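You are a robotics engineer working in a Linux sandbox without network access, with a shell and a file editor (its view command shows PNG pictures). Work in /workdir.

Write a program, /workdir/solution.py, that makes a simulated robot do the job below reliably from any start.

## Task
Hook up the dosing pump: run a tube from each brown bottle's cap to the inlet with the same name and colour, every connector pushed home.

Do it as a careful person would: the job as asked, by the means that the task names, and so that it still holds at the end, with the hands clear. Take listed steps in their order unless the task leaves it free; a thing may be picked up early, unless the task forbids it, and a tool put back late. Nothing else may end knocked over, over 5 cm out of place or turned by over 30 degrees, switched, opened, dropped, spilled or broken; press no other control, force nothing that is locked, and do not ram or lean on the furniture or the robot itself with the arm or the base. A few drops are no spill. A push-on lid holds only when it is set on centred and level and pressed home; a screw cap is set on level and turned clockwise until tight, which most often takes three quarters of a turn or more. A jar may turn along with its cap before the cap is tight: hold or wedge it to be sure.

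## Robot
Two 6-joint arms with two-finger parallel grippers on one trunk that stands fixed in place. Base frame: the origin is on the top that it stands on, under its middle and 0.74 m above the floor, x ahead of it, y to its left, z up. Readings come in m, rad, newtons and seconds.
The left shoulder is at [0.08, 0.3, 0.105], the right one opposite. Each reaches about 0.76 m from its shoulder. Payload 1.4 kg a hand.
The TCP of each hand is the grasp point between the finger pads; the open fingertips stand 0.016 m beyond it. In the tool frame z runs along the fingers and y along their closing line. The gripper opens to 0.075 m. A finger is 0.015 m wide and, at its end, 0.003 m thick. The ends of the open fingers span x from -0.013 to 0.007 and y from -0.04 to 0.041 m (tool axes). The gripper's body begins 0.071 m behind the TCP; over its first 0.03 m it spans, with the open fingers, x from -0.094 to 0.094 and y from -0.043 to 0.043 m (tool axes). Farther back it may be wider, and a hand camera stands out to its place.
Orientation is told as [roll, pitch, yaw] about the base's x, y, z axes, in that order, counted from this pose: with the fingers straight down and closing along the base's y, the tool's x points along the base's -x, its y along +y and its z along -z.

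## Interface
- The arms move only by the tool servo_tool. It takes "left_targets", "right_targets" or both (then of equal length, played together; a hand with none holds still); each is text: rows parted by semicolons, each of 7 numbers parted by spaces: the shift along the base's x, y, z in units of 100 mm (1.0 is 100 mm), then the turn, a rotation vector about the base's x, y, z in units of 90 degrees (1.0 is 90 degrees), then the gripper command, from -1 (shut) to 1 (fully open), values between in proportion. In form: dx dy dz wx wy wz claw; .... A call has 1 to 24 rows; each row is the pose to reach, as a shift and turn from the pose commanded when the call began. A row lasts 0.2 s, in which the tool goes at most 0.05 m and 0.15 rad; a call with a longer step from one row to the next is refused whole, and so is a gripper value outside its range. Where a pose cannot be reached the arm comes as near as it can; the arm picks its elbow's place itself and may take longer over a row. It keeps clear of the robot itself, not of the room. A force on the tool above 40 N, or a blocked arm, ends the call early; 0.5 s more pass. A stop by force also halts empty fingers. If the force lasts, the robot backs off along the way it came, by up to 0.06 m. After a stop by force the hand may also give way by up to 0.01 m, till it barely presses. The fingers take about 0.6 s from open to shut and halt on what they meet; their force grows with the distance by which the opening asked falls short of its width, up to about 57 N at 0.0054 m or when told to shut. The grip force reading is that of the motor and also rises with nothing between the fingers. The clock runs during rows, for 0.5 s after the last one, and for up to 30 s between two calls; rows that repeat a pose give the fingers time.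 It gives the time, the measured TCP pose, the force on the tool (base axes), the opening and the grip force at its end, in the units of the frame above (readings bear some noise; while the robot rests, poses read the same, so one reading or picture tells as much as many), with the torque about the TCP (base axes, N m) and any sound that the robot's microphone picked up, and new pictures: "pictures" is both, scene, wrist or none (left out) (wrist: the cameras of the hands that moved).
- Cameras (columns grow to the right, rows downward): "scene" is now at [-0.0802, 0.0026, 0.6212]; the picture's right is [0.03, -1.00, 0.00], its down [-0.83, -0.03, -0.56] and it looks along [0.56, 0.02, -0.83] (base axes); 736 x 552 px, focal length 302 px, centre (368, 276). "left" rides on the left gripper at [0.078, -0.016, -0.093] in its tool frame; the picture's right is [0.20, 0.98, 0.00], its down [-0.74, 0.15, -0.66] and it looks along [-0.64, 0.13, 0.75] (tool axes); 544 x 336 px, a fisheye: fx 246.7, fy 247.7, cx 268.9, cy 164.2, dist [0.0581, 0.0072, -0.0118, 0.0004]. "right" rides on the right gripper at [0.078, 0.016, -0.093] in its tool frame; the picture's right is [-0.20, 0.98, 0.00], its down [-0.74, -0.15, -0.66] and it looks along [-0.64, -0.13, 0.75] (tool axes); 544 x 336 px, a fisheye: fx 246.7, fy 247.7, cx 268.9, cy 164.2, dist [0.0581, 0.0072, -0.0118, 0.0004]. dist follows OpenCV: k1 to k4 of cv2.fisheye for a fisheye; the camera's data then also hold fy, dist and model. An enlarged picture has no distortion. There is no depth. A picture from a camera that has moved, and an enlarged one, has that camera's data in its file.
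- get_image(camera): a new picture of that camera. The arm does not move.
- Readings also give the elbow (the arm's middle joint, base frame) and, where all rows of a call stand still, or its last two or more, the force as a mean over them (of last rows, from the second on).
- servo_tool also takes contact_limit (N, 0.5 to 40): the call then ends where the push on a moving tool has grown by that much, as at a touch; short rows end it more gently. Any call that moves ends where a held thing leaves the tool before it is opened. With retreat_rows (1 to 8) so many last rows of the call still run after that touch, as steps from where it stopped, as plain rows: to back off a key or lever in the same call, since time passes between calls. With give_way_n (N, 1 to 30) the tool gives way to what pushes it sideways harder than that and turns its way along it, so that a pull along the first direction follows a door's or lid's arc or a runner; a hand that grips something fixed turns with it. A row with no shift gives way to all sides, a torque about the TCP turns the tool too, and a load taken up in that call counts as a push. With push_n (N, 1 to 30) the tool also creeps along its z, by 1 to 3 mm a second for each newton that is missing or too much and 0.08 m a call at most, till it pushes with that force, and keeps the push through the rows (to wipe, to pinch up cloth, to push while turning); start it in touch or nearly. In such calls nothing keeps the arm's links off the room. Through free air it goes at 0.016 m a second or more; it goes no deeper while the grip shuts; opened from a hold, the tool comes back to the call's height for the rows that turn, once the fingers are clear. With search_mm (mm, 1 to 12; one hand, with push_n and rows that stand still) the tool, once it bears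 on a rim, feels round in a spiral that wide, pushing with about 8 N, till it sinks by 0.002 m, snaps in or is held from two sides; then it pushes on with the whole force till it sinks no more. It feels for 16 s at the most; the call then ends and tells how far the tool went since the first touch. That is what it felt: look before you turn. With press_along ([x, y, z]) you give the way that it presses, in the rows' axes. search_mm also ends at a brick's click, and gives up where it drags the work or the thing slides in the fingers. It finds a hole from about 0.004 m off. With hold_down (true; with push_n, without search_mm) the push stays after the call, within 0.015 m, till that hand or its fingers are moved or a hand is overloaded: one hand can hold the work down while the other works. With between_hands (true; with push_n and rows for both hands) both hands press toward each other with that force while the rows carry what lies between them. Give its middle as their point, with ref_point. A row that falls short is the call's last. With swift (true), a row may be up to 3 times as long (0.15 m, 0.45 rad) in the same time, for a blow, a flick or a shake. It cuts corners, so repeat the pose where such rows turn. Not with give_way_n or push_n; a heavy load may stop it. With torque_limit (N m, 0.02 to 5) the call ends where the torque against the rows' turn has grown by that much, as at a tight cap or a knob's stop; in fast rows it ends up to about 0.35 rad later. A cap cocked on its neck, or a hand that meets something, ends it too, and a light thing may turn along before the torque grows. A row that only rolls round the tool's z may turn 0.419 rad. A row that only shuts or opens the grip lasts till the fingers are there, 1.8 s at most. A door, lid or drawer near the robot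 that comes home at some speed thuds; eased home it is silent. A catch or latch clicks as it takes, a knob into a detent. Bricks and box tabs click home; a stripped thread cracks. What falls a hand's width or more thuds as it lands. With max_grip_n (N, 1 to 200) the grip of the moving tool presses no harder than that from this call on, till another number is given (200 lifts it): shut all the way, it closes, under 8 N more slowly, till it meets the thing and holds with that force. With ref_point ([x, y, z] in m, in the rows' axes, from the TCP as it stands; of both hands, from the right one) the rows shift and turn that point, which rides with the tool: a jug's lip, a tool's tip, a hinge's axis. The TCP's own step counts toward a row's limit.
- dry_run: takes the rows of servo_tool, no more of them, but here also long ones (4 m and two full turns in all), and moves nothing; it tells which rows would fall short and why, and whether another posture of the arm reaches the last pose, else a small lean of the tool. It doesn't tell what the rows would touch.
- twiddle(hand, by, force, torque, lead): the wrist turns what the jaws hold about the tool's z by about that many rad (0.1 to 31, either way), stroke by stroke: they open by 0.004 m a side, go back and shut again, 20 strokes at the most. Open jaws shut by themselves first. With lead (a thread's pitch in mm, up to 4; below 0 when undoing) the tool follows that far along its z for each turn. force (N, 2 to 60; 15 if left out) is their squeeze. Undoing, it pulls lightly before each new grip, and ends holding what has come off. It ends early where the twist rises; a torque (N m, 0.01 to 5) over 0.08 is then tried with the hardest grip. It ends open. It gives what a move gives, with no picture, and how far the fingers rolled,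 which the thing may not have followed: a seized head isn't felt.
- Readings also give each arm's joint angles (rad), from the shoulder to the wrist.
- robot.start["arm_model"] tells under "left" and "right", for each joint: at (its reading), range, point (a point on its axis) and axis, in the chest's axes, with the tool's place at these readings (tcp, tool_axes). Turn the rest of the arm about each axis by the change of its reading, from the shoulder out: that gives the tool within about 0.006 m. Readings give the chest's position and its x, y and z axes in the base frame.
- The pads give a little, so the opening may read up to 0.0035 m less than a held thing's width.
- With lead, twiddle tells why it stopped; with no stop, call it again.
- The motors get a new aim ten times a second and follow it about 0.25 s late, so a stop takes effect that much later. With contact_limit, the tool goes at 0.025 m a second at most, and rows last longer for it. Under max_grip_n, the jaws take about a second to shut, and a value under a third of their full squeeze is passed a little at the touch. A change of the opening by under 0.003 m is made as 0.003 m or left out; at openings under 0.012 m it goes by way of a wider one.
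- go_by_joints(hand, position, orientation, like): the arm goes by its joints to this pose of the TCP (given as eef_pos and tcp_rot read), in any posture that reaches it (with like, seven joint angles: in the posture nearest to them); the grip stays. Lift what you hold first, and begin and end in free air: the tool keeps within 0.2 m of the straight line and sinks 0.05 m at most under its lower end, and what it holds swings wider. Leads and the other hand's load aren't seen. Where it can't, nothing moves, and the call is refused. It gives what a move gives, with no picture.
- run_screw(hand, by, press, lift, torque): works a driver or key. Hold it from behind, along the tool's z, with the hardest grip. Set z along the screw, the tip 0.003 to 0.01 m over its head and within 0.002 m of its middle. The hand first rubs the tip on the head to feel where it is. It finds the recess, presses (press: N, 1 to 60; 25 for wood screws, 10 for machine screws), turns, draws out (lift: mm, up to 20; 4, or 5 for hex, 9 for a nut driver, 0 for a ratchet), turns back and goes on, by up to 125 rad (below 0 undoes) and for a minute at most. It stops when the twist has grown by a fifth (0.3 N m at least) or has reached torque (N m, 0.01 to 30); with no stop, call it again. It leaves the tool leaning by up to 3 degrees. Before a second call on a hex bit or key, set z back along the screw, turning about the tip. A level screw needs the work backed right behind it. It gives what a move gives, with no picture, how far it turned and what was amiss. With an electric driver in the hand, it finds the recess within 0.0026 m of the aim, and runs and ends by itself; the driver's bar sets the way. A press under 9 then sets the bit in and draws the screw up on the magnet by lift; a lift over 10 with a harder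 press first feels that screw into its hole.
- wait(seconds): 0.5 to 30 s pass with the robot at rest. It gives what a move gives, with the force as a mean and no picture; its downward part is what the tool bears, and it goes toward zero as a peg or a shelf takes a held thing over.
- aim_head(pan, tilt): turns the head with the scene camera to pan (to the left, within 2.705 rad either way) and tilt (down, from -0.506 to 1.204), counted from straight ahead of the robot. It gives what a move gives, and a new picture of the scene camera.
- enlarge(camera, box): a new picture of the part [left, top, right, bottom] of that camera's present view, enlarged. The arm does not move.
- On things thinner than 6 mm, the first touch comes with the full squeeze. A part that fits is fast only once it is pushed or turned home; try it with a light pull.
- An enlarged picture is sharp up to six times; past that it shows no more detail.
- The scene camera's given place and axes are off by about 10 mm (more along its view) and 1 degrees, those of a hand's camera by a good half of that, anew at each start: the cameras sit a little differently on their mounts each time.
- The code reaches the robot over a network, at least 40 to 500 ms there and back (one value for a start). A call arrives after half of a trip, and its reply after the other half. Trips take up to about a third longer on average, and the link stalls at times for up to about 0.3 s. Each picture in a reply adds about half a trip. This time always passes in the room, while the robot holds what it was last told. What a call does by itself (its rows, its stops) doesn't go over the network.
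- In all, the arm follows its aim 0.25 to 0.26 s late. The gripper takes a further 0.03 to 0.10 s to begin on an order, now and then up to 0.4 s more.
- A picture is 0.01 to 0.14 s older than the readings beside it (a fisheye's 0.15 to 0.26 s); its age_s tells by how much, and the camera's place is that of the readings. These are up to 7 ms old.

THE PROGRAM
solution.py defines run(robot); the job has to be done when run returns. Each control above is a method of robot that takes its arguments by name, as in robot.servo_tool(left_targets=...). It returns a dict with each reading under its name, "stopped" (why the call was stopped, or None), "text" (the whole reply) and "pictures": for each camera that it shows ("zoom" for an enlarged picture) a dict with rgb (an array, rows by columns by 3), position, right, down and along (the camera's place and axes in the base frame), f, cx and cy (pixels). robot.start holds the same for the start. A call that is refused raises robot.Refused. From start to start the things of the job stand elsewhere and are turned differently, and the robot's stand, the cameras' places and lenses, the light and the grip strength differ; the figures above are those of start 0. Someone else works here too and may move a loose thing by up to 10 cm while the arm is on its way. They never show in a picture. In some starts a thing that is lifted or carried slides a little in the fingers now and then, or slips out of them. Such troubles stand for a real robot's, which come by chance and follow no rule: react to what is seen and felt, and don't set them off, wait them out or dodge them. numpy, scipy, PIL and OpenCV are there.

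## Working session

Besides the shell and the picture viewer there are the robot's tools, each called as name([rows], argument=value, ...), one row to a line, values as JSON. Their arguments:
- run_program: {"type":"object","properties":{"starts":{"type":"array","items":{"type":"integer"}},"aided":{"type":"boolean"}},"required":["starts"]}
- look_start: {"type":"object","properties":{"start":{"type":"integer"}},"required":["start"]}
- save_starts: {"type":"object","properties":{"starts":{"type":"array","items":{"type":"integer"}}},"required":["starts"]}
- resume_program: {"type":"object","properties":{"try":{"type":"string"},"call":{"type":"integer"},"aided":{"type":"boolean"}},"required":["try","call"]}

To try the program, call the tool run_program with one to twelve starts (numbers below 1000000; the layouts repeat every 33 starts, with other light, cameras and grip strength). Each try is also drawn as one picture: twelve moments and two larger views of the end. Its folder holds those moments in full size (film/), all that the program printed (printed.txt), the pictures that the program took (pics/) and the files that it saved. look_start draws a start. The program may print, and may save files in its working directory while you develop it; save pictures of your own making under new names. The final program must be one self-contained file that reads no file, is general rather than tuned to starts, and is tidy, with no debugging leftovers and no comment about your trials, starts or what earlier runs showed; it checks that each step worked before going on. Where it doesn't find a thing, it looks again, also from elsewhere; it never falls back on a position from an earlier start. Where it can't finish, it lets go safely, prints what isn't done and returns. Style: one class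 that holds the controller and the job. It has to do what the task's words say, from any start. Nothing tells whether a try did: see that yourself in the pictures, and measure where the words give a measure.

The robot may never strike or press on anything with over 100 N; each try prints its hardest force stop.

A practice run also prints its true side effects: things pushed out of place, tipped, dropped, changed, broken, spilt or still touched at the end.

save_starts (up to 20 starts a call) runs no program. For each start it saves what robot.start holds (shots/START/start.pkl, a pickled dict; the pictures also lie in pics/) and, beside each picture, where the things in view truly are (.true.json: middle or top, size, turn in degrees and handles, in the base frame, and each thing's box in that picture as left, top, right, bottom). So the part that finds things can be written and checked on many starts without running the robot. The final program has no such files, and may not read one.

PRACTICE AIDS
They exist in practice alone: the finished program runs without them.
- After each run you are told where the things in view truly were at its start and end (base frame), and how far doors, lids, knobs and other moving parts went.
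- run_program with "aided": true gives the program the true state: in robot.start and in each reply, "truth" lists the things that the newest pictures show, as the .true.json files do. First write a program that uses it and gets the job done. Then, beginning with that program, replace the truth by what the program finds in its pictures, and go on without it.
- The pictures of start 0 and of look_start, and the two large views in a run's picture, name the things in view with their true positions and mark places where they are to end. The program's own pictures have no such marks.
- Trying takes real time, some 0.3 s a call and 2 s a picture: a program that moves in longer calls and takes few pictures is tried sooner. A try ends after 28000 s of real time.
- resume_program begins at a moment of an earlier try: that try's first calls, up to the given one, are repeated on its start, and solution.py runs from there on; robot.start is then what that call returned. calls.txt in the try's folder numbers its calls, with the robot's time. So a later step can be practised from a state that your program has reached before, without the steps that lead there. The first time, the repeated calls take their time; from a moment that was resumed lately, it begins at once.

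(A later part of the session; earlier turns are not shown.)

```bash
cd /workdir && ls && cat base.py
```

```text
base.py
e1.py
e10.py
e11.py
e2.py
e3.py
e4.py
e5.py
e6.py
e7.py
e8.py
e9.py
fake.py
feas.py
feas2.py
feas3.py
feas4.py
feas5.py
feas6.py
grid.py
kin.py
last.sh
meas.py
mont.py
ortho.py
p1.py
p2.py
p3.py
p4.py
p5.py
pics
runs
shots
solution.py
start0
v
import numpy as np, json, time, cv2
from scipy.spatial.transform import Rotation as Rot
np.set_printoptions(precision=4,suppress=True,linewidth=170)
R0=np.diag([-1.,1,-1])
def rv(v): return Rot.from_rotvec(v).as_matrix()
def lg(R): return Rot.from_matrix(R).as_rotvec()
def unit(v): v=np.asarray(v,float); return v/np.linalg.norm(v)
def rpy2R(r): return Rot.from_euler('xyz',r).as_matrix()@R0
def rod(a,t):
    K=np.array([[0,-a[2],a[1]],[a[2],0,-a[0]],[-a[1],a[0],0]])
    return np.eye(3)+np.sin(t)*K+(1-np.cos(t))*K@K
MODEL={'left': {'at': [0.00716, 0.44646, 0.0, 1.27392, 1.43274, 1.56329, 0.0103], 'range': [[-2.58309, 3.01942], [-1.53589, 2.05949], [0.0, 0.0], [0.03491, 3.05433], [-1.53589, 1.53589], [0.03491, 3.10669], [-2.05949, 2.05949]], 'point': [[0.06, 0.3, -0.0409], [0.08, 0.2998, 0.0], [0.08, 0.2998, 0.0], [0.194, 0.299, 0.2382], [0.4452, 0.2972, 0.261], [0.4838, 0.2969, 0.1866], [0.4439, 0.297, 0.1517]], 'axis': [[0.0, 0.0, -1.0], [0.0072, 1.0, 0.0], [0.0, 0.0, 0.0], [0.0072, 1.0, 0.0], [0.0072, 1.0, 0.0], [0.9999, -0.0072, -0.0114], [0.0115, 0.0074, 0.9999]], 'slides': [False, False, False, False, False, False, False], 'tcp': [0.3984, 0.2959, 0.0212], 'tool_axes': [[-0.9999, -0.003, 0.0115], [-0.0031, 1.0, -0.0074], [-0.0115, -0.0074, -0.9999]]}, 'right': {'at': [0.00803, 0.44296, 0.0, 1.31353, 1.40359, 1.56155, 0.00995], 'range': [[-2.58309, 3.01942], [-1.53589, 2.05949], [0.0, 0.0], [0.03491, 3.05433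], [-1.53589, 1.53589], [0.03491, 3.10669], [-2.05949, 2.05949]], 'point': [[0.06, -0.3, -0.0409], [0.08, -0.2998, 0.0], [0.08, -0.2998, 0.0], [0.1931, -0.2989, 0.2386], [0.445, -0.2969, 0.2523], [0.4831, -0.2966, 0.1776], [0.443, -0.2966, 0.143]], 'axis': [[0.0, 0.0, 1.0], [-0.0081, 1.0, 0.0], [0.0, 0.0, 0.0], [-0.0081, 1.0, 0.0], [-0.0081, 1.0, 0.0], [-0.9998, -0.0081, 0.0184], [-0.0185, 0.0092, -0.9998]], 'slides': [False, False, False, False, False, False, False], 'tcp': [0.3966, -0.2953, 0.0129], 'tool_axes': [[-0.9998, 0.0018, 0.0185], [0.002, 1.0, 0.0091], [-0.0185, 0.0092, -0.9998]]}}
class Arm:
    def __init__(s,m,chest):
        k=[i for i,a in enumerate(m['axis']) if np.linalg.norm(a)>0.5]
        s.k=k
        s.at=np.array(m['at'])[k]; s.rng=np.array(m['range'])[k]
        s.pt=np.array(m['point'])[k]+chest; s.ax=np.array(m['axis'])[k]; s.ax/=np.linalg.norm(s.ax,axis=1)[:,None]
        s.tcp=np.array(m['tcp'])+chest; s.R=Rot.from_matrix(np.array(m['tool_axes']).T).as_matrix()
    def fk(s,q):
        R=np.eye(3); t=np.zeros(3); P=[];A=[]
        for i in range(6):
            p=R@s.pt[i]+t; a=R@s.ax[i]; P.append(p);A.append(a)
            Ri=rod(a,q[i]-s.at[i]); R=Ri@R; t=Ri@(t-p)+p
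        return R@s.tcp+t,R@s.R,np.array(P),np.array(A)
    def ik(s,p,R,q0,n=60):
        q=q0.copy()
        for _ in range(n):
            pp,RR,P,A=s.fk(q)
            e=np.r_[p-pp,0.2*lg(R@RR.T)]
            if np.linalg.norm(e)<1e-4: break
            J=np.vstack([np.cross(A,pp-P).T,0.2*A.T])
            dq=np.linalg.solve(J.T@J+1e-4*np.eye(6),J.T@e)
            dq*=min(1,0.4/np.abs(dq).max())
            q=np.clip(q+dq,s.rng[:,0],s.rng[:,1])
        return q,np.linalg.norm(e)
    def margin(s,q): return min((q-s.rng[:,0]).min(),(s.rng[:,1]-q).min())
def ray(c,u,v):
    return np.array(c['along'])+np.array(c['right'])*(u-c['cx'])/c['f']+np.array(c['down'])*(v-c['cy'])/c['f']
def proj(c,p):
    d=np.asarray(p)-c['position']; x,y,z=d@c['right'],d@c['down'],d@c['along']
    if c.get('model')=='fisheye':
        r=np.hypot(x,y); t=np.arctan2(r,z); k=c['dist']; td=t*(1+k[0]*t**2+k[1]*t**4+k[2]*t**6+k[3]*t**8)
        return np.array([c['cx']+c['f']*td*x/r,c['cy']+c['fy']*td*y/r])
    return np.array([c['cx']+c['f']*x/z,c['cy']+c['f']*y/z])
class B:
    def __init__(s,robot):
        s.r=robot; s.last=robot.start
        m=robot.start.get('arm_model',MODEL)
        s.arm={h:Arm(m[h],np.array([0,0,0.1049])) for h in ('left','right')}
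        s.cmd={h:s.pose(h) for h in s.arm}
        s.claw={h:(1.0 if s.last[h+'_width']>0.07 else -1.0 if s.last[h+'_finger_force']>5 else s.last[h+'_width']/0.0375-1) for h in s.arm}
        s.pics=dict(robot.start.get('pictures',{})); s.aim=dict(s.cmd); s.truth=robot.start.get('truth')
    def pose(s,h): return np.array(s.last[h+'_eef_pos']),rpy2R(s.last[h+'_tcp_rot'])
    def q(s,h): return np.array(s.last[h+'_joint angles'])[s.arm[h].k]
    def take(s,r):
        if 'left_eef_pos' in r: s.last=r
        s.pics.update(r.get('pictures',{}))
        if 'truth' in r: s.truth=r['truth']
        return r
    def send(s,paths,**kw):
        n=max(len(p) for p in paths.values()); r=None
        pic=kw.pop('pictures',None)
        for i in range(0,n,24):
            a={}
            for h,path in paths.items():
                path=(path+[path[-1]]*n)[:n][i:i+24]
                p0,Ra=s.cmd[h]
                if np.linalg.norm(path[0][0]-p0)>0.049 or np.linalg.norm(lg(path[0][1]@Ra.T))>0.149: p0,Ra=s.aim[h]
                a[h+'_targets']=';'.join(' '.join('%.5f'%x for x in np.r_[(p-p0)*10,lg(R@Ra.T)/(np.pi/2),g]) for p,R,g in path)
                s.cmd[h]=path[-1][:2]; s.claw[h]=path[-1][2]
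            if pic and i+24>=n: a['pictures']=pic
            r=s.take(s.r.servo_tool(**a,**kw))
            s.aim=dict(s.cmd)
            for h in s.cmd: s.cmd[h]=s.pose(h)
            if r['stopped']:
                print('STOPPED',r['stopped'][:90])
                break
        return r
    def line(s,h,p,R=None,g=None,step=0.04,start=None):
        p0,Ra=start or s.cmd[h]; R=Ra if R is None else R; g=s.claw[h] if g is None else g
        p=np.array(p,float); w=lg(R@Ra.T); n=max(1,int(np.ceil(max(np.linalg.norm(p-p0)/step,np.linalg.norm(w)/0.14))))
        return [(p0+(p-p0)*t,rv(w*t)@Ra,g) for t in np.arange(1,n+1)/n]
    def go(s,h,p,R=None,g=None,step=0.04,hold=0,**kw):
        L=s.line(h,p,R,g,step)
        return s.send({h:L+[L[-1]]*hold},**kw)
    def zoom(s,cam,p,half):
        if cam not in s.pics: s.take(s.r.get_image(camera=cam))
        c=s.pics[cam]
        if cam!='scene':
            c=s.cam(cam)
        u,v=proj(c,p); H,W=c['rgb'].shape[:2]
        hv=half*0.75 if cam=='scene' else half
        u=np.clip(u,half,W-half); v=np.clip(v,hv,H-hv)
        return s.take(s.r.enlarge(camera=cam,box=[int(u-half),int(v-hv),int(u+half),int(v+hv)]))['pictures']['zoom']
    def cam(s,h):
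        p,R=s.pose(h); sg=-1 if h=='left' else 1
        c=dict(s.pics[h]); c['position']=p+R@[0.078,0.016*sg,-0.093]
        c['right']=R@[-0.2*sg,0.98,0]; c['down']=R@[-0.74,-0.15*sg,-0.66]; c['along']=R@[-0.64,-0.13*sg,0.75]
        return c
    def show(s,h,tag=''):
        p,R=s.pose(h); pc,Rc=s.aim[h]; L=s.last
        print(tag,h,'t',L['time'],'p',p,'err mm',((p-pc)*1e3).round(1),'deg',np.degrees(lg(R@Rc.T)).round(1),'F',L[h+'_wrist_force'],'w',L[h+'_width'],L[h+'_finger_force'],'q',s.q(h).round(2),[ (k,v) for k,v in L.items() if 'sound' in k or 'search' in k or 'hear' in k])
UP=np.array([0,0,1.])
def frame(a,up,theta):
    z=np.cos(theta)*a-np.sin(theta)*up
    x=np.sin(theta)*a+np.cos(theta)*up
    return np.c_[x,np.cross(z,x),z]
def azv(d): return np.array([np.cos(np.radians(d)),np.sin(np.radians(d)),0])
def solve(b,h,p,R):
    A=b.arm[h]; best=None
    sg=-1 if h=='left' else 1
    w=p-R[:,2]*0.13-R[:,0]*0.044-A.pt[0]
    az=np.arctan2(w[1],w[0])
    for q6 in (-1.5,0,1.5):
      for q4 in (1.0,0):
        q,e=A.ik(p,R,np.array([sg*az,0.3,1.5,q4,1.57,q6]),80)
        if e<5e-4 and (best is None or A.margin(q)>A.margin(best)): best=q
    return best
def jpath(b,h,goals,g=None):
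    q0,_=b.arm[h].ik(*b.cmd[h],b.q(h)); out=[]; g=b.claw[h] if g is None else g
    for p,R in goals:
        q=solve(b,h,np.array(p),R); assert q is not None,(h,p)
        n=2
        while True:
            P=[b.arm[h].fk(q0+(q-q0)*t)[:2] for t in np.arange(n+1)/n]
            if all(np.linalg.norm(a[0]-c[0])<0.04 and np.linalg.norm(lg(a[1]@c[1].T))<0.14 for a,c in zip(P,P[1:])): break
            n+=1
        out+=[x+(g,) for x in P[1:]]; q0=q
    return out
def conns(b):
    return [(np.array(t['centre']),t['yaw'],t['tilt']) for t in b.truth if t['name']=='tube connector']
class AK:
    """closed-form kinematics; angles: base yaw, shoulder, elbow, wrist pitch, wrist swing (to the left), roll"""
    def __init__(s,h):
        s.base=np.array([0.06,0.3 if h=='left' else -0.3,0]); s.sh=np.array([0.02,0.1049]); s.L1=0.2641; s.L2=np.hypot(.245,.06); s.k=np.arctan2(.06,.245); s.L3=0.074; s.t=np.array([0.044,0,0.1663])
        s.lo=np.array([-3.019 if h=='left' else -2.583,-1.536,0.035,-1.536,-1.536,-2.059]); s.hi=np.array([2.583 if h=='left' else 3.019,2.059,3.054,1.536,1.536,2.059])
    def ik(s,p,R):
        W=p-R@s.t-s.base; az=np.arctan2(W[...,1],W[...,0]); r=np.hypot(W[...,0],W[...,1])
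        c,n=np.cos(az),np.sin(az); z=R[...,2]; x=R[...,0]
        zr=z[...,0]*c+z[...,1]*n; zl=-z[...,0]*n+z[...,1]*c
        ph=np.arctan2(-z[...,2],zr)
        v=-np.stack([np.sin(ph)*c,np.sin(ph)*n,np.cos(ph)],-1)
        roll=np.arctan2((x*np.cross(z,v)).sum(-1),(x*v).sum(-1))
        a=r-s.L3*np.cos(ph)-s.sh[0]; bb=W[...,2]+s.L3*np.sin(ph)-s.sh[1]; d=np.hypot(a,bb)
        with np.errstate(invalid='ignore'):
            q2=np.arctan2(a,bb)-np.arccos((s.L1**2+d*d-s.L2**2)/(2*s.L1*d))
            q3=np.pi-np.arccos((s.L1**2+s.L2**2-d*d)/(2*s.L1*s.L2))+s.k
        q4=(ph-q2-q3+np.pi/2+np.pi)%(2*np.pi)-np.pi
        return np.stack([az,q2,q3,q4,np.arcsin(np.clip(zl,-1,1)),roll],-1)
    def margin(s,q): return np.nan_to_num(np.minimum(q-s.lo,s.hi-q).min(-1),nan=-9)
    def fk(s,q):
        az,q2,q3,q4,q5,q6=np.moveaxis(q,-1,0); o=np.zeros_like(az)
        er=np.stack([np.cos(az),np.sin(az),o],-1); n=np.stack([-np.sin(az),np.cos(az),o],-1)
        dirn=lambda a:np.cos(a)[...,None]*er-np.sin(a)[...,None]*UP
        S=s.base+er*s.sh[0]+UP*s.sh[1]; E=S+s.L1*dirn(q2-np.pi/2); J=E+s.L2*dirn(q2+q3-np.pi/2-s.k)
        ph=q2+q3-np.pi/2+q4; u=dirn(ph); W=J+s.L3*u; v=dirn(ph+np.pi/2)
        z=np.cos(q5)[...,None]*u+np.sin(q5)[...,None]*n
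        x=np.cos(q6)[...,None]*v+np.sin(q6)[...,None]*np.cross(z,v)
        R=np.stack([x,np.cross(z,x),z],-1)
        return W+R@s.t,R,(S,E,J,W,v)
K={h:AK(h) for h in ('left','right')}
def jpath(b,h,goals,g=None):
    q0=K[h].ik(*b.cmd[h]); out=[]; g=b.claw[h] if g is None else g
    for G in goals:
        q=K[h].ik(np.array(G[0]),G[1]) if len(G)==2 else np.array(G,float); assert K[h].margin(q)>0,(h,G,q)
        n=2
        while True:
            P,Rs,_=K[h].fk(q0+(q-q0)*(np.arange(n+1)/n)[:,None])
            if np.linalg.norm(np.diff(P,axis=0),axis=1).max()<0.04 and Rot.from_matrix(Rs[1:]@Rs[:-1].transpose(0,2,1)).magnitude().max()<0.14: break
            n+=1
        out+=[(a,c,g) for a,c in zip(P[1:],Rs[1:])]; q0=q
    return out
TH=np.radians(59); APEX=np.array([-0.005,0,0.016])
def near(b,p):
    c=min(conns(b),key=lambda c:np.linalg.norm(c[0]-p)); return c
def tip(b,h): p,R=b.pose(h); return p+R@APEX
def extra(r): return [l for l in r['text'].split('\n') if not l.startswith(('left_','right_','chest','head','time','left joints','right joints'))]
def hand_balls(h,w=0.012):
    sg=-1 if h=='left' else 1; B=[]
    for s in (-1,1):
        y=w/2
        B+=[(0.004,s*(y+0.003),0.0,0.004),(0.002,s*(y+0.005),-0.015,0.006),(0.0,s*(y+0.008),-0.032,0.008),(-0.002,s*(y+0.013),-0.05,0.011),
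            (-0.016,s*(y+0.003),0.0,0.004),(-0.03,s*(y+0.005),-0.016,0.006),(-0.046,s*(y+0.008),-0.035,0.008),(-0.066,s*(y+0.011),-0.052,0.010),(-0.084,s*(y+0.013),-0.06,0.011)]
        B+=[(x,s*0.031,-0.076,0.013) for x in (-0.082,-0.056,-0.03,-0.003)]
    B+=[(-0.044,0,z,0.031) for z in (-0.10,-0.13,-0.16)]+[(-0.082,0,-0.097,0.014)]
    B+=[(0.086,sg*0.018,-0.103,0.019)]+[(x,sg*0.018*(x+0.044)/0.13,-0.112,0.009) for x in (0.0,0.02,0.04,0.06)]
    return np.array(B)
def balls(h,q,w=0.012):
    p,R,(S,E,J,W,v)=K[h].fk(q); H=hand_balls(h,w)
    P=[p[...,None,:]+H[:,:3]@np.swapaxes(R,-1,-2)]; r=[H[:,3]]
    for a,c,n,rad in ((S,E,6,0.045),(E,J,6,0.042),(J,W+v*0.035,3,0.036),(W-v*0.04,W-v*0.075,2,0.035)):
        t=np.linspace(0,1,n)[:,None]; P.append(a[...,None,:]*(1-t)+c[...,None,:]*t); r.append(np.full(n,rad))
    return np.concatenate(P,-2),np.concatenate(r)
def box_d(P,lo,hi):
    d=np.maximum(np.array(lo)-P,P-np.array(hi)); return np.linalg.norm(np.maximum(d,0),axis=-1)+np.minimum(d.max(-1),0)
def cyl_d(P,x,y,r,top):
    a=np.hypot(P[...,0]-x,P[...,1]-y)-r; c=P[...,2]-top
    return np.hypot(np.maximum(a,0),np.maximum(c,0))+np.minimum(np.maximum(a,c),0)
def room_d(P,X=0.175):
    D=[box_d(P,(X-0.05,-0.06,-1),(X+0.05,0.157,0.079)),box_d(P,(X,-0.05,-1),(X+0.068,0.147,0.062)),box_d(P,(X-0.043,0.168,-1),(X+0.043,0.342,0.03)),box_d(P,(X-0.043,-0.242,-1),(X+0.043,-0.068,0.03))]
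    for y in (0.295,0.215,-0.115,-0.195): D+=[cyl_d(P,X,y,0.032,0.07),cyl_d(P,X,y,0.02,0.104)]
    D+=[cyl_d(P,X+0.125,-0.383,0.024,0.092),cyl_d(P,X+0.125,-0.467,0.024,0.092),cyl_d(P,X-0.037,-0.385,0.012,0.176),cyl_d(P,X+0.01,-0.385,0.03,0.04)]
    return np.min(D,0)

def tpick(b,T,back=0.007):
    W=0.034/0.0375-1
    G={}
    for h,(c,a) in T.items():
        R=frame(a,UP,TH); p=c*[1,1,0]-a*back-R@APEX; G[h]=(p,R)
    b.send({h:jpath(b,h,[(G[h][0]+UP*0.08,frame(T[h][1],UP,1.5)),(G[h][0]+UP*0.025,G[h][1])],W) for h in T},pictures='wrist')
    for h in T:
        b.zoom(h,b.pose(h)[0]+b.pose(h)[1]@[0.0,0,0.008],50)
        r=b.go(h,G[h][0]-UP*0.006,G[h][1],step=0.01,contact_limit=4); b.show(h,'down')
        b.go(h,b.cmd[h][0],g=-1,hold=4)
        b.zoom(h,b.pose(h)[0]+b.pose(h)[1]@[0.0,0,0.008],50)
    b.send({h:b.line(h,b.cmd[h][0]+UP*0.08+T[h][1]*-0.02,frame(T[h][1],UP,1.5),step=0.02) for h in T})
def talign(b,h,S,zs=(0.045,0.030,0.022,0.022),pics=True):
    b.take(b.r.get_image(camera='scene'))
    for dz in zs:
        c,yaw,tilt=near(b,tip(b,h))
        b.go(h,b.cmd[h][0]+S+UP*dz-c,pictures='both' if pics else 'scene')
        c,yaw,tilt=near(b,tip(b,h)); print(' off mm',(c-S)*1e3,yaw,tilt)
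        if pics: b.zoom(h,b.pose(h)[0]+b.pose(h)[1]@[0.0,0,0.008]-UP*(dz/2-0.005),50+dz*500)
def jac(h,q,pt=None):
    p,R,(S,E,J,W,v)=K[h].fk(q); n=np.array([-np.sin(q[0]),np.cos(q[0]),0]); pt=p if pt is None else pt
    A=np.array([UP,n,n,n,-v,R[:,2]]); P=np.array([K[h].base,S,E,J,W,W])
    return np.vstack([np.cross(A,pt-P).T,A.T])
def wrench(b,h): return np.r_[b.last[h+'_wrist_force'],b.last[h+'_wrist_torque']]
def myq(b,h):
    q=b.q(h).copy(); q[4]-=np.pi/2
    return q*([-1,1,1,1,1,-1] if h=='left' else [1,1,1,1,-1,1])
def rows(p0,R0_,L): return ';'.join(' '.join('%.5f'%x for x in np.r_[(p-p0)*10,lg(R@R0_.T)/(np.pi/2),g]) for p,R,g in L)
KJ=np.array([78,78,75,9,9,5.])
def tau(b,h):
    q=K[h].ik(*b.pose(h)); return -jac(h,q).T@wrench(b,h)
def shove(b,h,p,R,f,tipv,n=3,hold=2,g=None,**kw):
    """aim so that the hand rests at (p,R) while its tip presses with f"""
    q=K[h].ik(*b.pose(h)); qc=q+tau(b,h)/KJ
    qd=K[h].ik(p,R); qn=qd+jac(h,qd,p+R@tipv)[:3].T@f/KJ
    g=b.claw[h] if g is None else g
    n=max(n,int(np.abs(qn-qc).max()/0.06)+1)
    p0,Ra,_=K[h].fk(qc); L=[K[h].fk(qc+(qn-qc)*t)[:2]+(g,) for t in list(np.arange(1,n+1)/n)+[1]*hold]
    r=b.take(b.r.servo_tool(**{h+'_targets':rows(p0,Ra,L)},**kw)); b.cmd[h]=b.pose(h); b.aim[h]=(p,R)
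    if r['stopped']: print('STOP',r['stopped'][:100])
    return r
class Push:
    def __init__(s,b,h,tipv):
        s.b,s.h,s.tipv=b,h,tipv; s.qc=K[h].ik(*b.pose(h))+tau(b,h)/KJ*(np.linalg.norm(wrench(b,h)[:3])>2)
    def to(s,p,R,f,n=2,hold=1,g=-1,**kw):
        b,h=s.b,s.h; qd=K[h].ik(p,R); qn=qd+jac(h,qd,p+R@s.tipv)[:3].T@f/KJ; qc=s.qc
        n=max(n,int(np.abs(qn-qc).max()/0.06)+1)
        p0,Ra,_=K[h].fk(qc); L=[K[h].fk(qc+(qn-qc)*t)[:2]+(g,) for t in list(np.arange(1,n+1)/n)+[1]*hold]
        r=b.take(b.r.servo_tool(**{h+'_targets':rows(p0,Ra,L)},**kw)); b.cmd[h]=b.pose(h); b.aim[h]=(p,R); s.qc=qn
        if r['stopped']: print('STOP',r['stopped'][:100])
        return r
def brief(b,h,tipv,tag=''):
    p,R=b.pose(h); c,yaw,tilt=near(b,tip(b,h))
    print(tag,'tip',((p+R@tipv)*1e3).round(1),'rot',np.degrees(lg(R@b.aim[h][1].T)).round(1),'F',b.last[h+'_wrist_force'],'true',(c*1e3).round(),tilt,extra(b.last))
def ramp(b,h,tipv,Fs,R0_=None,pics='scene',stop=True,P=None):
    R0_=b.pose(h)[1] if R0_ is None else R0_
    P=P or Push(b,h,tipv); snapped=False
    for F in Fs:
        if snapped and stop and F>=last: continue
        last=F
        p,R=b.pose(h); q=K[h].ik(p,R); J=jac(h,q,p+R@tipv)
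        dq=J[:3].T@(-UP*F+wrench(b,h)[:3])/KJ*1.1+np.linalg.solve(J.T@J+1e-4*np.eye(6),J.T@np.r_[0,0,0,0.7*lg(R0_@R.T)])
        qc=P.qc; qn=qc+dq; n=max(2,int(np.abs(dq).max()/0.04)+1)
        p0,Ra,_=K[h].fk(qc); L=[K[h].fk(qc+dq*t)[:2]+(-1,) for t in list(np.arange(1,n+1)/n)+[1]*2]
        r=b.take(b.r.servo_tool(**{h+'_targets':rows(p0,Ra,L)},pictures=pics)); b.cmd[h]=b.pose(h); b.aim[h]=(p,R0_); P.qc=qn
        if r['stopped']: P=Push(b,h,tipv)
        brief(b,h,tipv,'F%d'%F)
        snapped|='snap' in r['text']
    return snapped
def park(h):
    sg=1 if h=='left' else -1
    return [sg*0.9,-0.1,1.5,1.0,0,0]
```

```bash
cd /workdir && cat e9.py && echo ------- && cat e10.py && echo ------ && cat e11.py && ls runs
```

```text
def run(robot):
    b=B(robot)
    a=np.array([np.sin(TH),0,np.cos(TH)]); tipv=np.array([-0.0019,0,0.0109])+a*0.021
    for h,y,o,yo in (('left',0.255,'right',-0.02),('right',-0.155,'left',0.12)):
        z=lambda: b.zoom(h,b.pose(h)[0]+b.pose(h)[1]@[0.0,0,0.012],55)
        b.send({h:jpath(b,h,[([0.35,y,0.07],R0)]),o:jpath(b,o,[([0.37,yo,0.08],R0)])},pictures='both')
        b.go(h,[0.285,y,0.05],R0); b.go(h,[0.275,y,0.0],R0,step=0.01,contact_limit=4,pictures='both'); brief(b,h,tipv,'touch'); z()
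        z0=b.pose(h)[0][2]+0.014
        b.go(h,[0.27,y,z0],R0); b.go(h,[0.255,y,z0],R0)
        b.go(h,[0.215,y,z0],R0,step=0.01,contact_limit=3,pictures='both'); brief(b,h,tipv,'wall'); z()
        p=b.pose(h)[0]
        b.go(h,p,max_grip_n=3,hold=2); b.show(h)
        P=Push(b,h,tipv); fv=np.array([0.007,0,0.016])
        for F,psi in ((3,0),(5,0),(7,0),(7,0.1),(7,0.2),(7,0.3)):
            R=rv([0,psi,0])@R0; pn,Rn=b.pose(h); t=pn+Rn@fv; t[1:]=(p+R0@fv)[1:]
            P.to(t-R@fv,R,np.array([-F,0,0]),pictures='scene',hold=2); brief(b,h,tipv,'%s pull %d'%(psi,F))
        z()
        P.to(t-R@fv,R,np.array([-2,0,0]),hold=3,max_grip_n=200)
        P.to(p+[0.03,0,0.01],R0,np.zeros(3),pictures='both'); brief(b,h,tipv,'off'); z()
        b.go(h,[0.34,y,0.06],R0)
-------
T2=np.radians(22.5); A2=np.array([np.sin(T2),0,np.cos(T2)]); CEN=np.array([-0.003,0,0.009]); TIPV=CEN+A2*0.018
def plug(b,h,S,az):
    R=frame(-UP,azv(az),T2); at=lambda p:np.array(p)-R@TIPV
    b.send({h:jpath(b,h,[(at(S+[0.12,0,0.04]),frame(-UP,azv(az),T2+0.15))])},pictures='scene')
    b.go(h,at(S+[0,0,0.035]),R,pictures='both')
    for dz in (0.034,0.024,0.021):
        c,yaw,tilt=near(b,tip(b,h))
        b.go(h,b.cmd[h][0]+S+UP*dz-c,R,pictures='both')
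        c,yaw,tilt=near(b,tip(b,h)); print(' off mm',(c-S)*1e3,yaw,tilt,extra(b.last))
        b.zoom(h,b.pose(h)[0]+b.pose(h)[1]@TIPV-UP*(dz-0.02),50)
    c=near(b,tip(b,h))[0]; b.go(h,b.cmd[h][0]+S+UP*0.016-c,R,pictures='scene'); brief(b,h,TIPV,'touch')
    b.zoom(h,b.pose(h)[0]+b.pose(h)[1]@TIPV,50)
    r=b.go(h,b.cmd[h][0],R,hold=4,push_n=8,search_mm=3,press_along=[0,0,-1],pictures='scene'); brief(b,h,TIPV,'search')
    b.zoom(h,b.pose(h)[0]+b.pose(h)[1]@TIPV,50)
    ok=ramp(b,h,TIPV,(6,12,17,20,23,26,10,0),R)
    b.zoom(h,b.pose(h)[0]+b.pose(h)[1]@TIPV,50)
    b.go(h,b.cmd[h][0],g=0.024/0.0375-1,hold=3,pictures='scene'); brief(b,h,TIPV,'open')
    b.zoom(h,b.pose(h)[0]+b.pose(h)[1]@TIPV,50)
    q=K[h].ik(*b.pose(h)); p,R=b.pose(h)
    b.send({h:jpath(b,h,[(p+UP*0.03,R)])},pictures='both')
    b.send({h:jpath(b,h,[[q[0],q[1]-0.05,1.55,1.2,0,0]])},pictures='scene')
    b.send({h:jpath(b,h,[park(h)])},pictures='scene')
def run(robot):
    b=B(robot)
    b.send({'right':jpath(b,'right',[([0.36,0.0,0.12],frame(-UP,azv(-170),T2))]),'left':jpath(b,'left',[([0.36,0.28,0.12],frame(-UP,azv(180),T2))])})
    plug(b,'left',np.array([0.175,0.295,0.104]),175)
    plug(b,'right',np.array([0.1768,0.124,0.078]),-165)
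    b.zoom('scene',[0.175,0.22,0.15],130)
------
def run(robot):
    b=B(robot); X=0.175
    S=[('left','marine cap',(X,0.295,0.104)),('left','violet cap',(X,0.215,0.104)),('left','amber in',(X,-0.026,0.078)),('right','marine in',(X,0.124,0.078)),('right','violet in',(X,0.024,0.078)),('right','citrus cap',(X,-0.195,0.104))]
    for h,n,p in S:
      o='right' if h=='left' else 'left'; sg=1 if h=='left' else -1
      b.send({h:jpath(b,h,[([0.3,sg*0.2,0.14],frame(-UP,azv(180),0.5))]),o:jpath(b,o,[park(o)])})
      print(n)
      for thd in ((5,10,15,20,25,30,35) if n=='marine cap' else (15,25)):
        th=np.radians(thd); a=np.array([np.sin(th),0,np.cos(th)]); tipv=np.array([-0.003,0,0.011])+a*0.018; line=''
        for az in range(90,280,10):
            R=frame(-UP,azv(az),th); p1=np.array(p)-UP*0.008-R@tipv
            q=K[h].ik(p1,R); qs=K[h].ik(p1+UP*0.025,R); dq=jac(h,q,p1+R@tipv)[:3].T@(-UP)/KJ
            if K[h].margin(q)<0.0 or K[h].margin(qs)<-0.1: line+='  . '; continue
            q0=K[h].ik(*b.cmd[h]); Q=np.r_[q0+(q-q0)*np.linspace(0,1,4)[1:,None],[q+dq*F for F in (6,12,18,24,30)]]
            Ps,Rs,_=K[h].fk(Q); p0,Ra=b.cmd[h]
            t=robot.dry_run(**{h+'_targets':rows(p0,Ra,[(a_,c,1) for a_,c in zip(Ps,Rs)])})['text']
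            import re
            m=re.search(r'row (\d+)',t) if 'short' in t else None
            bad=[int(x) for x in re.findall(r'\d+',t.split('(')[0])] if 'short' in t else []
            bad=[x for x in bad if x>=3]
            line+=('%3d'%((min(bad)-4)*6) +('b' if 'body' in t else 'j') if bad else ' OK ')
            if az==180 and thd==20: print(t)
        print('%2d'%thd,line)
    print('   ',''.join('%3d '%a for a in range(90,280,10)))
002_start1
004_start0
005_start0
006_start0
007_start0
008_start0
009_start0
010_start0
011_start0
012_start0
013_start0
014_start0
015_start0
016_start0
017_start0
018_start0
019_start0
020_start0
021_start0
022_start0
023_start0
024_start0
025_start0
026_start0
027_start0
```

View /workdir/start0/pics/000_scene.png

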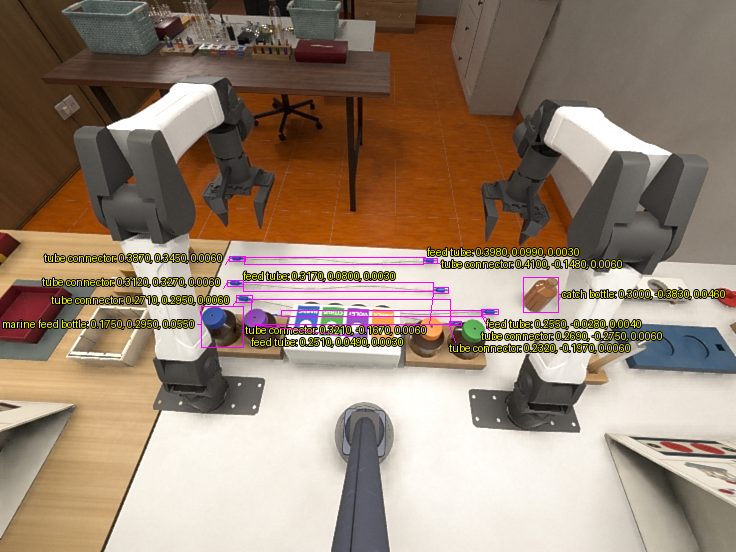

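```bash
cd /workdir && ls runs/025_start0/pics | head -80; ls runs/026_start0 runs/026_start0/pics | head -60; cat runs/026_start0/printed.txt | cut -c1-250 | head -60; cat shots/0/pics/*scene*.true.json | head -c 3000
```

```text
015_left.json
015_left.png
015_right.json
015_right.png
015_scene.json
015_scene.png
017_left.json
017_left.png
017_scene.json
017_scene.png
018_zoom.json
018_zoom.png
021_left.json
021_left.png
021_scene.json
021_scene.png
022_zoom.json
022_zoom.png
024_scene.json
024_scene.png
025_scene.json
025_scene.png
026_scene.json
026_scene.png
027_scene.json
027_scene.png
028_scene.json
028_scene.png
029_scene.json
029_scene.png
030_zoom.json
030_zoom.png
032_left.json
032_left.png
032_scene.json
032_scene.png
033_zoom.json
033_zoom.png
035_left.json
035_left.png
035_right.json
035_right.png
035_scene.json
035_scene.png
037_right.json
037_right.png
037_scene.json
037_scene.png
038_zoom.json
038_zoom.png
041_right.json
041_right.png
041_scene.json
041_scene.png
042_zoom.json
042_zoom.png
044_scene.json
044_scene.png
045_scene.json
045_scene.png
046_scene.json
046_scene.png
047_scene.json
047_scene.png
048_scene.json
048_scene.png
049_scene.json
049_scene.png
050_zoom.json
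050_zoom.png
052_right.json
052_right.png
052_scene.json
052_scene.png
053_zoom.json
053_zoom.png
runs/026_start0:
calls.txt
film
film.png
pics
printed.txt
solution.py

runs/026_start0/pics:
065_scene.json
065_scene.png
066_left.json
066_left.png
066_scene.json
066_scene.png
067_left.json
067_left.png
067_scene.json
067_scene.png
068_zoom.json
068_zoom.png
069_left.json
069_left.png
069_scene.json
069_scene.png
070_zoom.json
070_zoom.png
071_left.json
071_left.png
071_scene.json
071_scene.png
072_zoom.json
072_zoom.png
073_scene.json
073_scene.png
074_zoom.json
074_zoom.png
075_scene.json
075_scene.png
076_zoom.json
076_zoom.png
077_scene.json
077_scene.png
078_scene.json
078_scene.png
079_scene.json
079_scene.png
080_scene.json
080_scene.png
081_scene.json
081_scene.png
082_scene.json
082_scene.png
083_scene.json
083_scene.png
084_scene.json
084_scene.png
085_zoom.json
085_zoom.png
086_scene.json
 off mm [-1.  1. 35.] -73.0 2 []
 off mm [ 0.  0. 23.] -73.0 2 []
 off mm [ 1.  0. 22.] -72.0 2 []
touch tip [172.  290.7 115. ] rot [-0.  -0.6  0.4] F [0.1, -1.1, 2.1] true [175. 295. 121.] 1 []
search tip [171.9 289.3 109.6] rot [-0.8 -1.2  4.7] F [-1.8, 1.0, 6.9] true [175. 295. 116.] 1 ["left hand out of reach, approached as far as the arm can: row 3, 5 (row 3: the arm would meet the robot's body; short by 0.0 m and 0.0 rad)", 'the left t
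F6 tip [171.7 289.5 109.3] rot [-0.4 -1.2  3. ] F [-0.8, 0.8, 6.8] true [175. 295. 116.] 1 ["left hand out of reach, approached as far as the arm can: row 2 (row 2: the arm would meet the robot's body; short by 0.009 m and 0.07 rad)"]
F12 tip [171.8 290.3 108.9] rot [-0.3 -1.   2.8] F [-1.0, -0.4, 6.5] true [175. 295. 116.] 1 ["left hand out of reach, approached as far as the arm can: row 1 (row 1: the arm would meet the robot's body; short by 0.01 m and 0.052 rad)"]
F17 tip [171.8 290.3 108.9] rot [-0.3 -1.   2.8] F [-1.0, 0.3, 7.2] true [175. 295. 116.] 1 ["left hand out of reach, approached as far as the arm can: row 1 (row 1: the arm would meet the robot's body; short by 0.013 m and 0.07 rad)"]
F20 tip [171.8 290.3 108.9] rot [-0.3 -1.   2.8] F [-0.6, -0.4, 6.8] true [175. 295. 116.] 1 ["left hand out of reach, approached as far as the arm can: row 1 (row 1: the arm would meet the robot's body; short by 0.009 m and 0.052 rad)"]
F23 tip [164.2 287.9 108.9] rot [-0.3  2.6  2. ] F [2.9, -0.1, 1.5] true [171. 294. 116.] 3 ["left hand out of reach, approached as far as the arm can: row 3 (row 3: the arm would meet the robot's body; short by 0.008 m and 0.052 rad)"]
F26 tip [164.2 288.3 109. ] rot [-0.2  2.6  2. ] F [2.6, -1.0, 1.3] true [171. 294. 116.] 3 ["left hand out of reach, approached as far as the arm can: row 1 (row 1: the arm would meet the robot's body; short by 0.009 m and 0.052 rad)"]
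F10 tip [164.2 288.3 109. ] rot [-0.2  2.6  2. ] F [2.5, 0.2, 1.1] true [171. 294. 116.] 3 ["left hand out of reach, approached as far as the arm can: row 1 (row 1: the arm would meet the robot's body; short by 0.007 m and 0.017 rad)"]
F0 tip [164.2 288.7 108.9] rot [-0.2  2.6  2.2] F [3.7, -1.2, 0.9] true [171. 294. 116.] 3 ["left hand out of reach, approached as far as the arm can: row 1 (row 1: the arm would meet the robot's body; short by 0.008 m and 0.035 rad)"]
open tip [140.6 290.5 105.4] rot [ 0.4  5.4 -0.3] F [0.0, 0.4, -0.3] true [176. 295. 115.] 3 []
Traceback (most recent call last):
  File "solution.py", line 303, in run
    plug(b,'left',np.array([0.175,0.295,0.104]),175)
    ~~~~^^^^^^^^^^^^^^^^^^^^^^^^^^^^^^^^^^^^^^^^^^^^
  File "solution.py", line 297, in plug
    b.send({h:jpath(b,h,[(p+UP*0.03,R)])},pictures='both')
              ~~~~~^^^^^^^^^^^^^^^^^^^^^
  File "solution.py", line 166, in jpath
    q=K[h].ik(np.array(G[0]),G[1]) if len(G)==2 else np.array(G,float); assert K[h].margin(q)>0,(h,G,q)
                                                                               ^^^^^^^^^^^^^^^^
AssertionError: ('left', (array([0.138 , 0.2908, 0.1612]), array([[-0.9669,  0.0532,  0.2497],
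       [ 0.0503,  0.9986, -0.018 ],
       [-0.2503, -0.0048, -0.9682]])), array([-0.1062, -0.7772,  2.1295,  1.5365,  0.0086, -0.0524]))
{"time_s": 0.0, "things": [{"name": "feed tube", "centre": [0.398, 0.099, 0.003], "corners": [[0.388, 0.328, 0.006], [0.41, -0.131, 0.006], [0.41, -0.131, 0.006], [0.388, 0.328, 0.006]], "top_z": 0.006, "box": [244, 257, 423, 264]}, {"name": "tube connector", "centre": [0.41, -0.148, 0.006], "size": [0.012, 0.012, 0.036], "yaw": 3.0, "tilt": 90, "foot_top_z": [-0.002, 0.014], "box": [423, 258, 437, 263]}, {"name": "tube connector", "centre": [0.387, 0.345, 0.006], "size": [0.012, 0.012, 0.036], "yaw": -177.0, "tilt": 90, "foot_top_z": [-0.002, 0.014], "box": [229, 256, 245, 261]}, {"name": "feed tube", "centre": [0.255, -0.028, 0.004], "corners": [[0.23, 0.2, 0.006], [0.268, -0.258, 0.006], [0.268, -0.258, 0.006], [0.23, 0.2, 0.006]], "top_z": 0.006, "box": [281, 310, 482, 316]}, {"name": "tube connector", "centre": [0.269, -0.275, 0.006], "size": [0.012, 0.012, 0.036], "yaw": 2.0, "tilt": 90, "foot_top_z": [-0.002, 0.014], "box": [481, 309, 498, 314]}, {"name": "tube connector", "centre": [0.227, 0.217, 0.006], "size": [0.012, 0.012, 0.036], "yaw": -170.0, "tilt": 88, "foot_top_z": [-0.003, 0.015]}, {"name": "feed tube", "centre": [0.317, 0.08, 0.003], "corners": [[0.313, 0.31, 0.006], [0.321, -0.15, 0.006], [0.321, -0.15, 0.006], [0.313, 0.31, 0.006]], "top_z": 0.006, "box": [243, 282, 433, 291]}, {"name": "tube connector", "centre": [0.321, -0.167, 0.006], "size": [0.012, 0.012, 0.036], "yaw": 1.0, "tilt": 90, "foot_top_z": [-0.002, 0.014], "box": [433, 287, 448, 293]}, {"name": "tube connector", "centre": [0.312, 0.327, 0.006], "size": [0.012, 0.012, 0.036], "yaw": -179.0, "tilt": 90, "foot_top_z": [-0.002, 0.014], "box": [227, 280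, 243, 286]}, {"name": "feed tube", "centre": [0.251, 0.049, 0.003], "corners": [[0.234, -0.18, 0.006], [0.234, -0.18, 0.006], [0.27, 0.278, 0.006], [0.27, 0.278, 0.006]], "top_z": 0.006, "box": [251, 299, 450, 324]}, {"name": "tube connector", "centre": [0.232, -0.197, 0.006], "size": [0.012, 0.012, 0.036], "yaw": -5.0, "tilt": 90, "foot_top_z": [-0.002, 0.014], "box": [449, 321, 461, 325]}, {"name": "tube connector", "centre": [0.271, 0.295, 0.006], "size": [0.012, 0.012, 0.036], "yaw": 176.0, "tilt": 90, "foot_top_z": [-0.002, 0.014], "box": [236, 295, 252, 302]}, {"name": "catch bottle", "centre": [0.3, -0.383, 0.046], "size": [0.048, 0.048, 0.092], "yaw": 90.0, "tilt": 0, "foot_top_z": [0.0, 0.092], "box": [523, 277, 558, 312]}, {"name": "catch bottle", "centre": [0.3, -0.467, 0.046], "size": [0.048, 0.048, 0.092], "yaw": 90.0, "tilt": 0, "foot_top_z": [0.0, 0.092]}, {"name": "marine feed bottle", "centre": [0.175, 0.295, 0.055], "size": [0.064, 0.064, 0.098], "yaw": 90.0, "tilt": 0, "foot_top_z": [0.006, 0.104], "box": [201, 306, 243, 347]}, {"name": "black divider", "centre": [0.395, 0.525, 0.03], "size": [0.102, 0.002, 0.036], "yaw": 90.0, "tilt": 0, "foot_top_z": [0.012, 0.048]}]}
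```

```bash
cd /workdir && ls -t v | head -30; cat p5.py; cat grid.py; cat fake.py
```

```text
a.png
b.png
m2.png
m1.png
m0.png
exec(open('base.py').read())
import pickle
ims=[]
for s in range(33):
    st=pickle.load(open(f'shots/{s}/start.pkl','rb')); c=st['pictures']['scene']
    xs,ys=np.meshgrid(np.arange(0.6,0.15,-0.003),np.arange(0.55,-0.55,-0.003),indexing='ij')
    d=np.stack([xs,ys,0*xs],-1)-c['position']; z=d@c['along']
    im=cv2.remap(c['rgb'],(c['cx']+c['f']*(d@c['right'])/z).astype('f4'),(c['cy']+c['f']*(d@c['down'])/z).astype('f4'),1)[...,::-1].copy()
    for x in (0.45,0.5): cv2.line(im,(170,int((0.6-x)/0.003)),(196,int((0.6-x)/0.003)),(0,0,255),1)
    cv2.putText(im,str(s),(3,14),0,0.5,(0,0,255),2); ims.append(im)
ims+=[ims[0]*0]*2
cv2.imwrite('v/a.png',np.vstack([np.hstack(ims[i:i+5]) for i in range(0,35,5)]))
import sys, cv2, numpy as np
# usage: grid.py out cols height files...
out,cols,h=sys.argv[1],int(sys.argv[2]),int(sys.argv[3])
ims=[]
for f in sys.argv[4:]:
    im=cv2.imread(f); s=h/im.shape[0]
    im=cv2.resize(im,None,fx=s,fy=s,interpolation=cv2.INTER_AREA if s<1 else cv2.INTER_CUBIC)[:h]
    cv2.putText(im,f.split('/')[-1][:-4],(3,14),0,0.5,(0,0,255),1); ims.append(im)
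rows=[np.hstack(ims[i:i+cols]) for i in range(0,len(ims),cols)]
w=max(r.shape[1] for r in rows)
cv2.imwrite(out,np.vstack([np.pad(r,((0,0),(0,w-r.shape[1]),(0,0))) for r in rows]))
# offline stand-in: follows the rows exactly, to catch unreachable waypoints before a run
import pickle, runpy, numpy as np, json, sys
from scipy.spatial.transform import Rotation as Rot
class Fake:
    class Refused(Exception): pass
    def __init__(s):
        s.start=pickle.load(open('/workdir/shots/0/start.pkl','rb')); s.start['truth']=json.load(open('/workdir/shots/0/pics/000_scene.true.json'))['things']; s.s=dict(s.start)
    def servo_tool(s,**k):
        s.s=dict(s.s)
        for h in ('left','right'):
            if h+'_targets' in k:
                r=np.array(k[h+'_targets'].split(';')[-1].split(),float)
                s.s[h+'_eef_pos']=list(np.array(s.s[h+'_eef_pos'])+r[:3]/10)
                s.s[h+'_tcp_rot']=list((Rot.from_rotvec(r[3:6]*np.pi/2)*Rot.from_euler('xyz',s.s[h+'_tcp_rot'])).as_euler('xyz'))
        return s.s
    def enlarge(s,**k): return dict(s.s,pictures={'zoom':s.start['pictures']['scene']})
    def __getattr__(s,n): return lambda **k: s.s
import os; os.chdir('/tmp')
runpy.run_path('/workdir/solution.py')['run'](Fake()); print('fake ok')
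```

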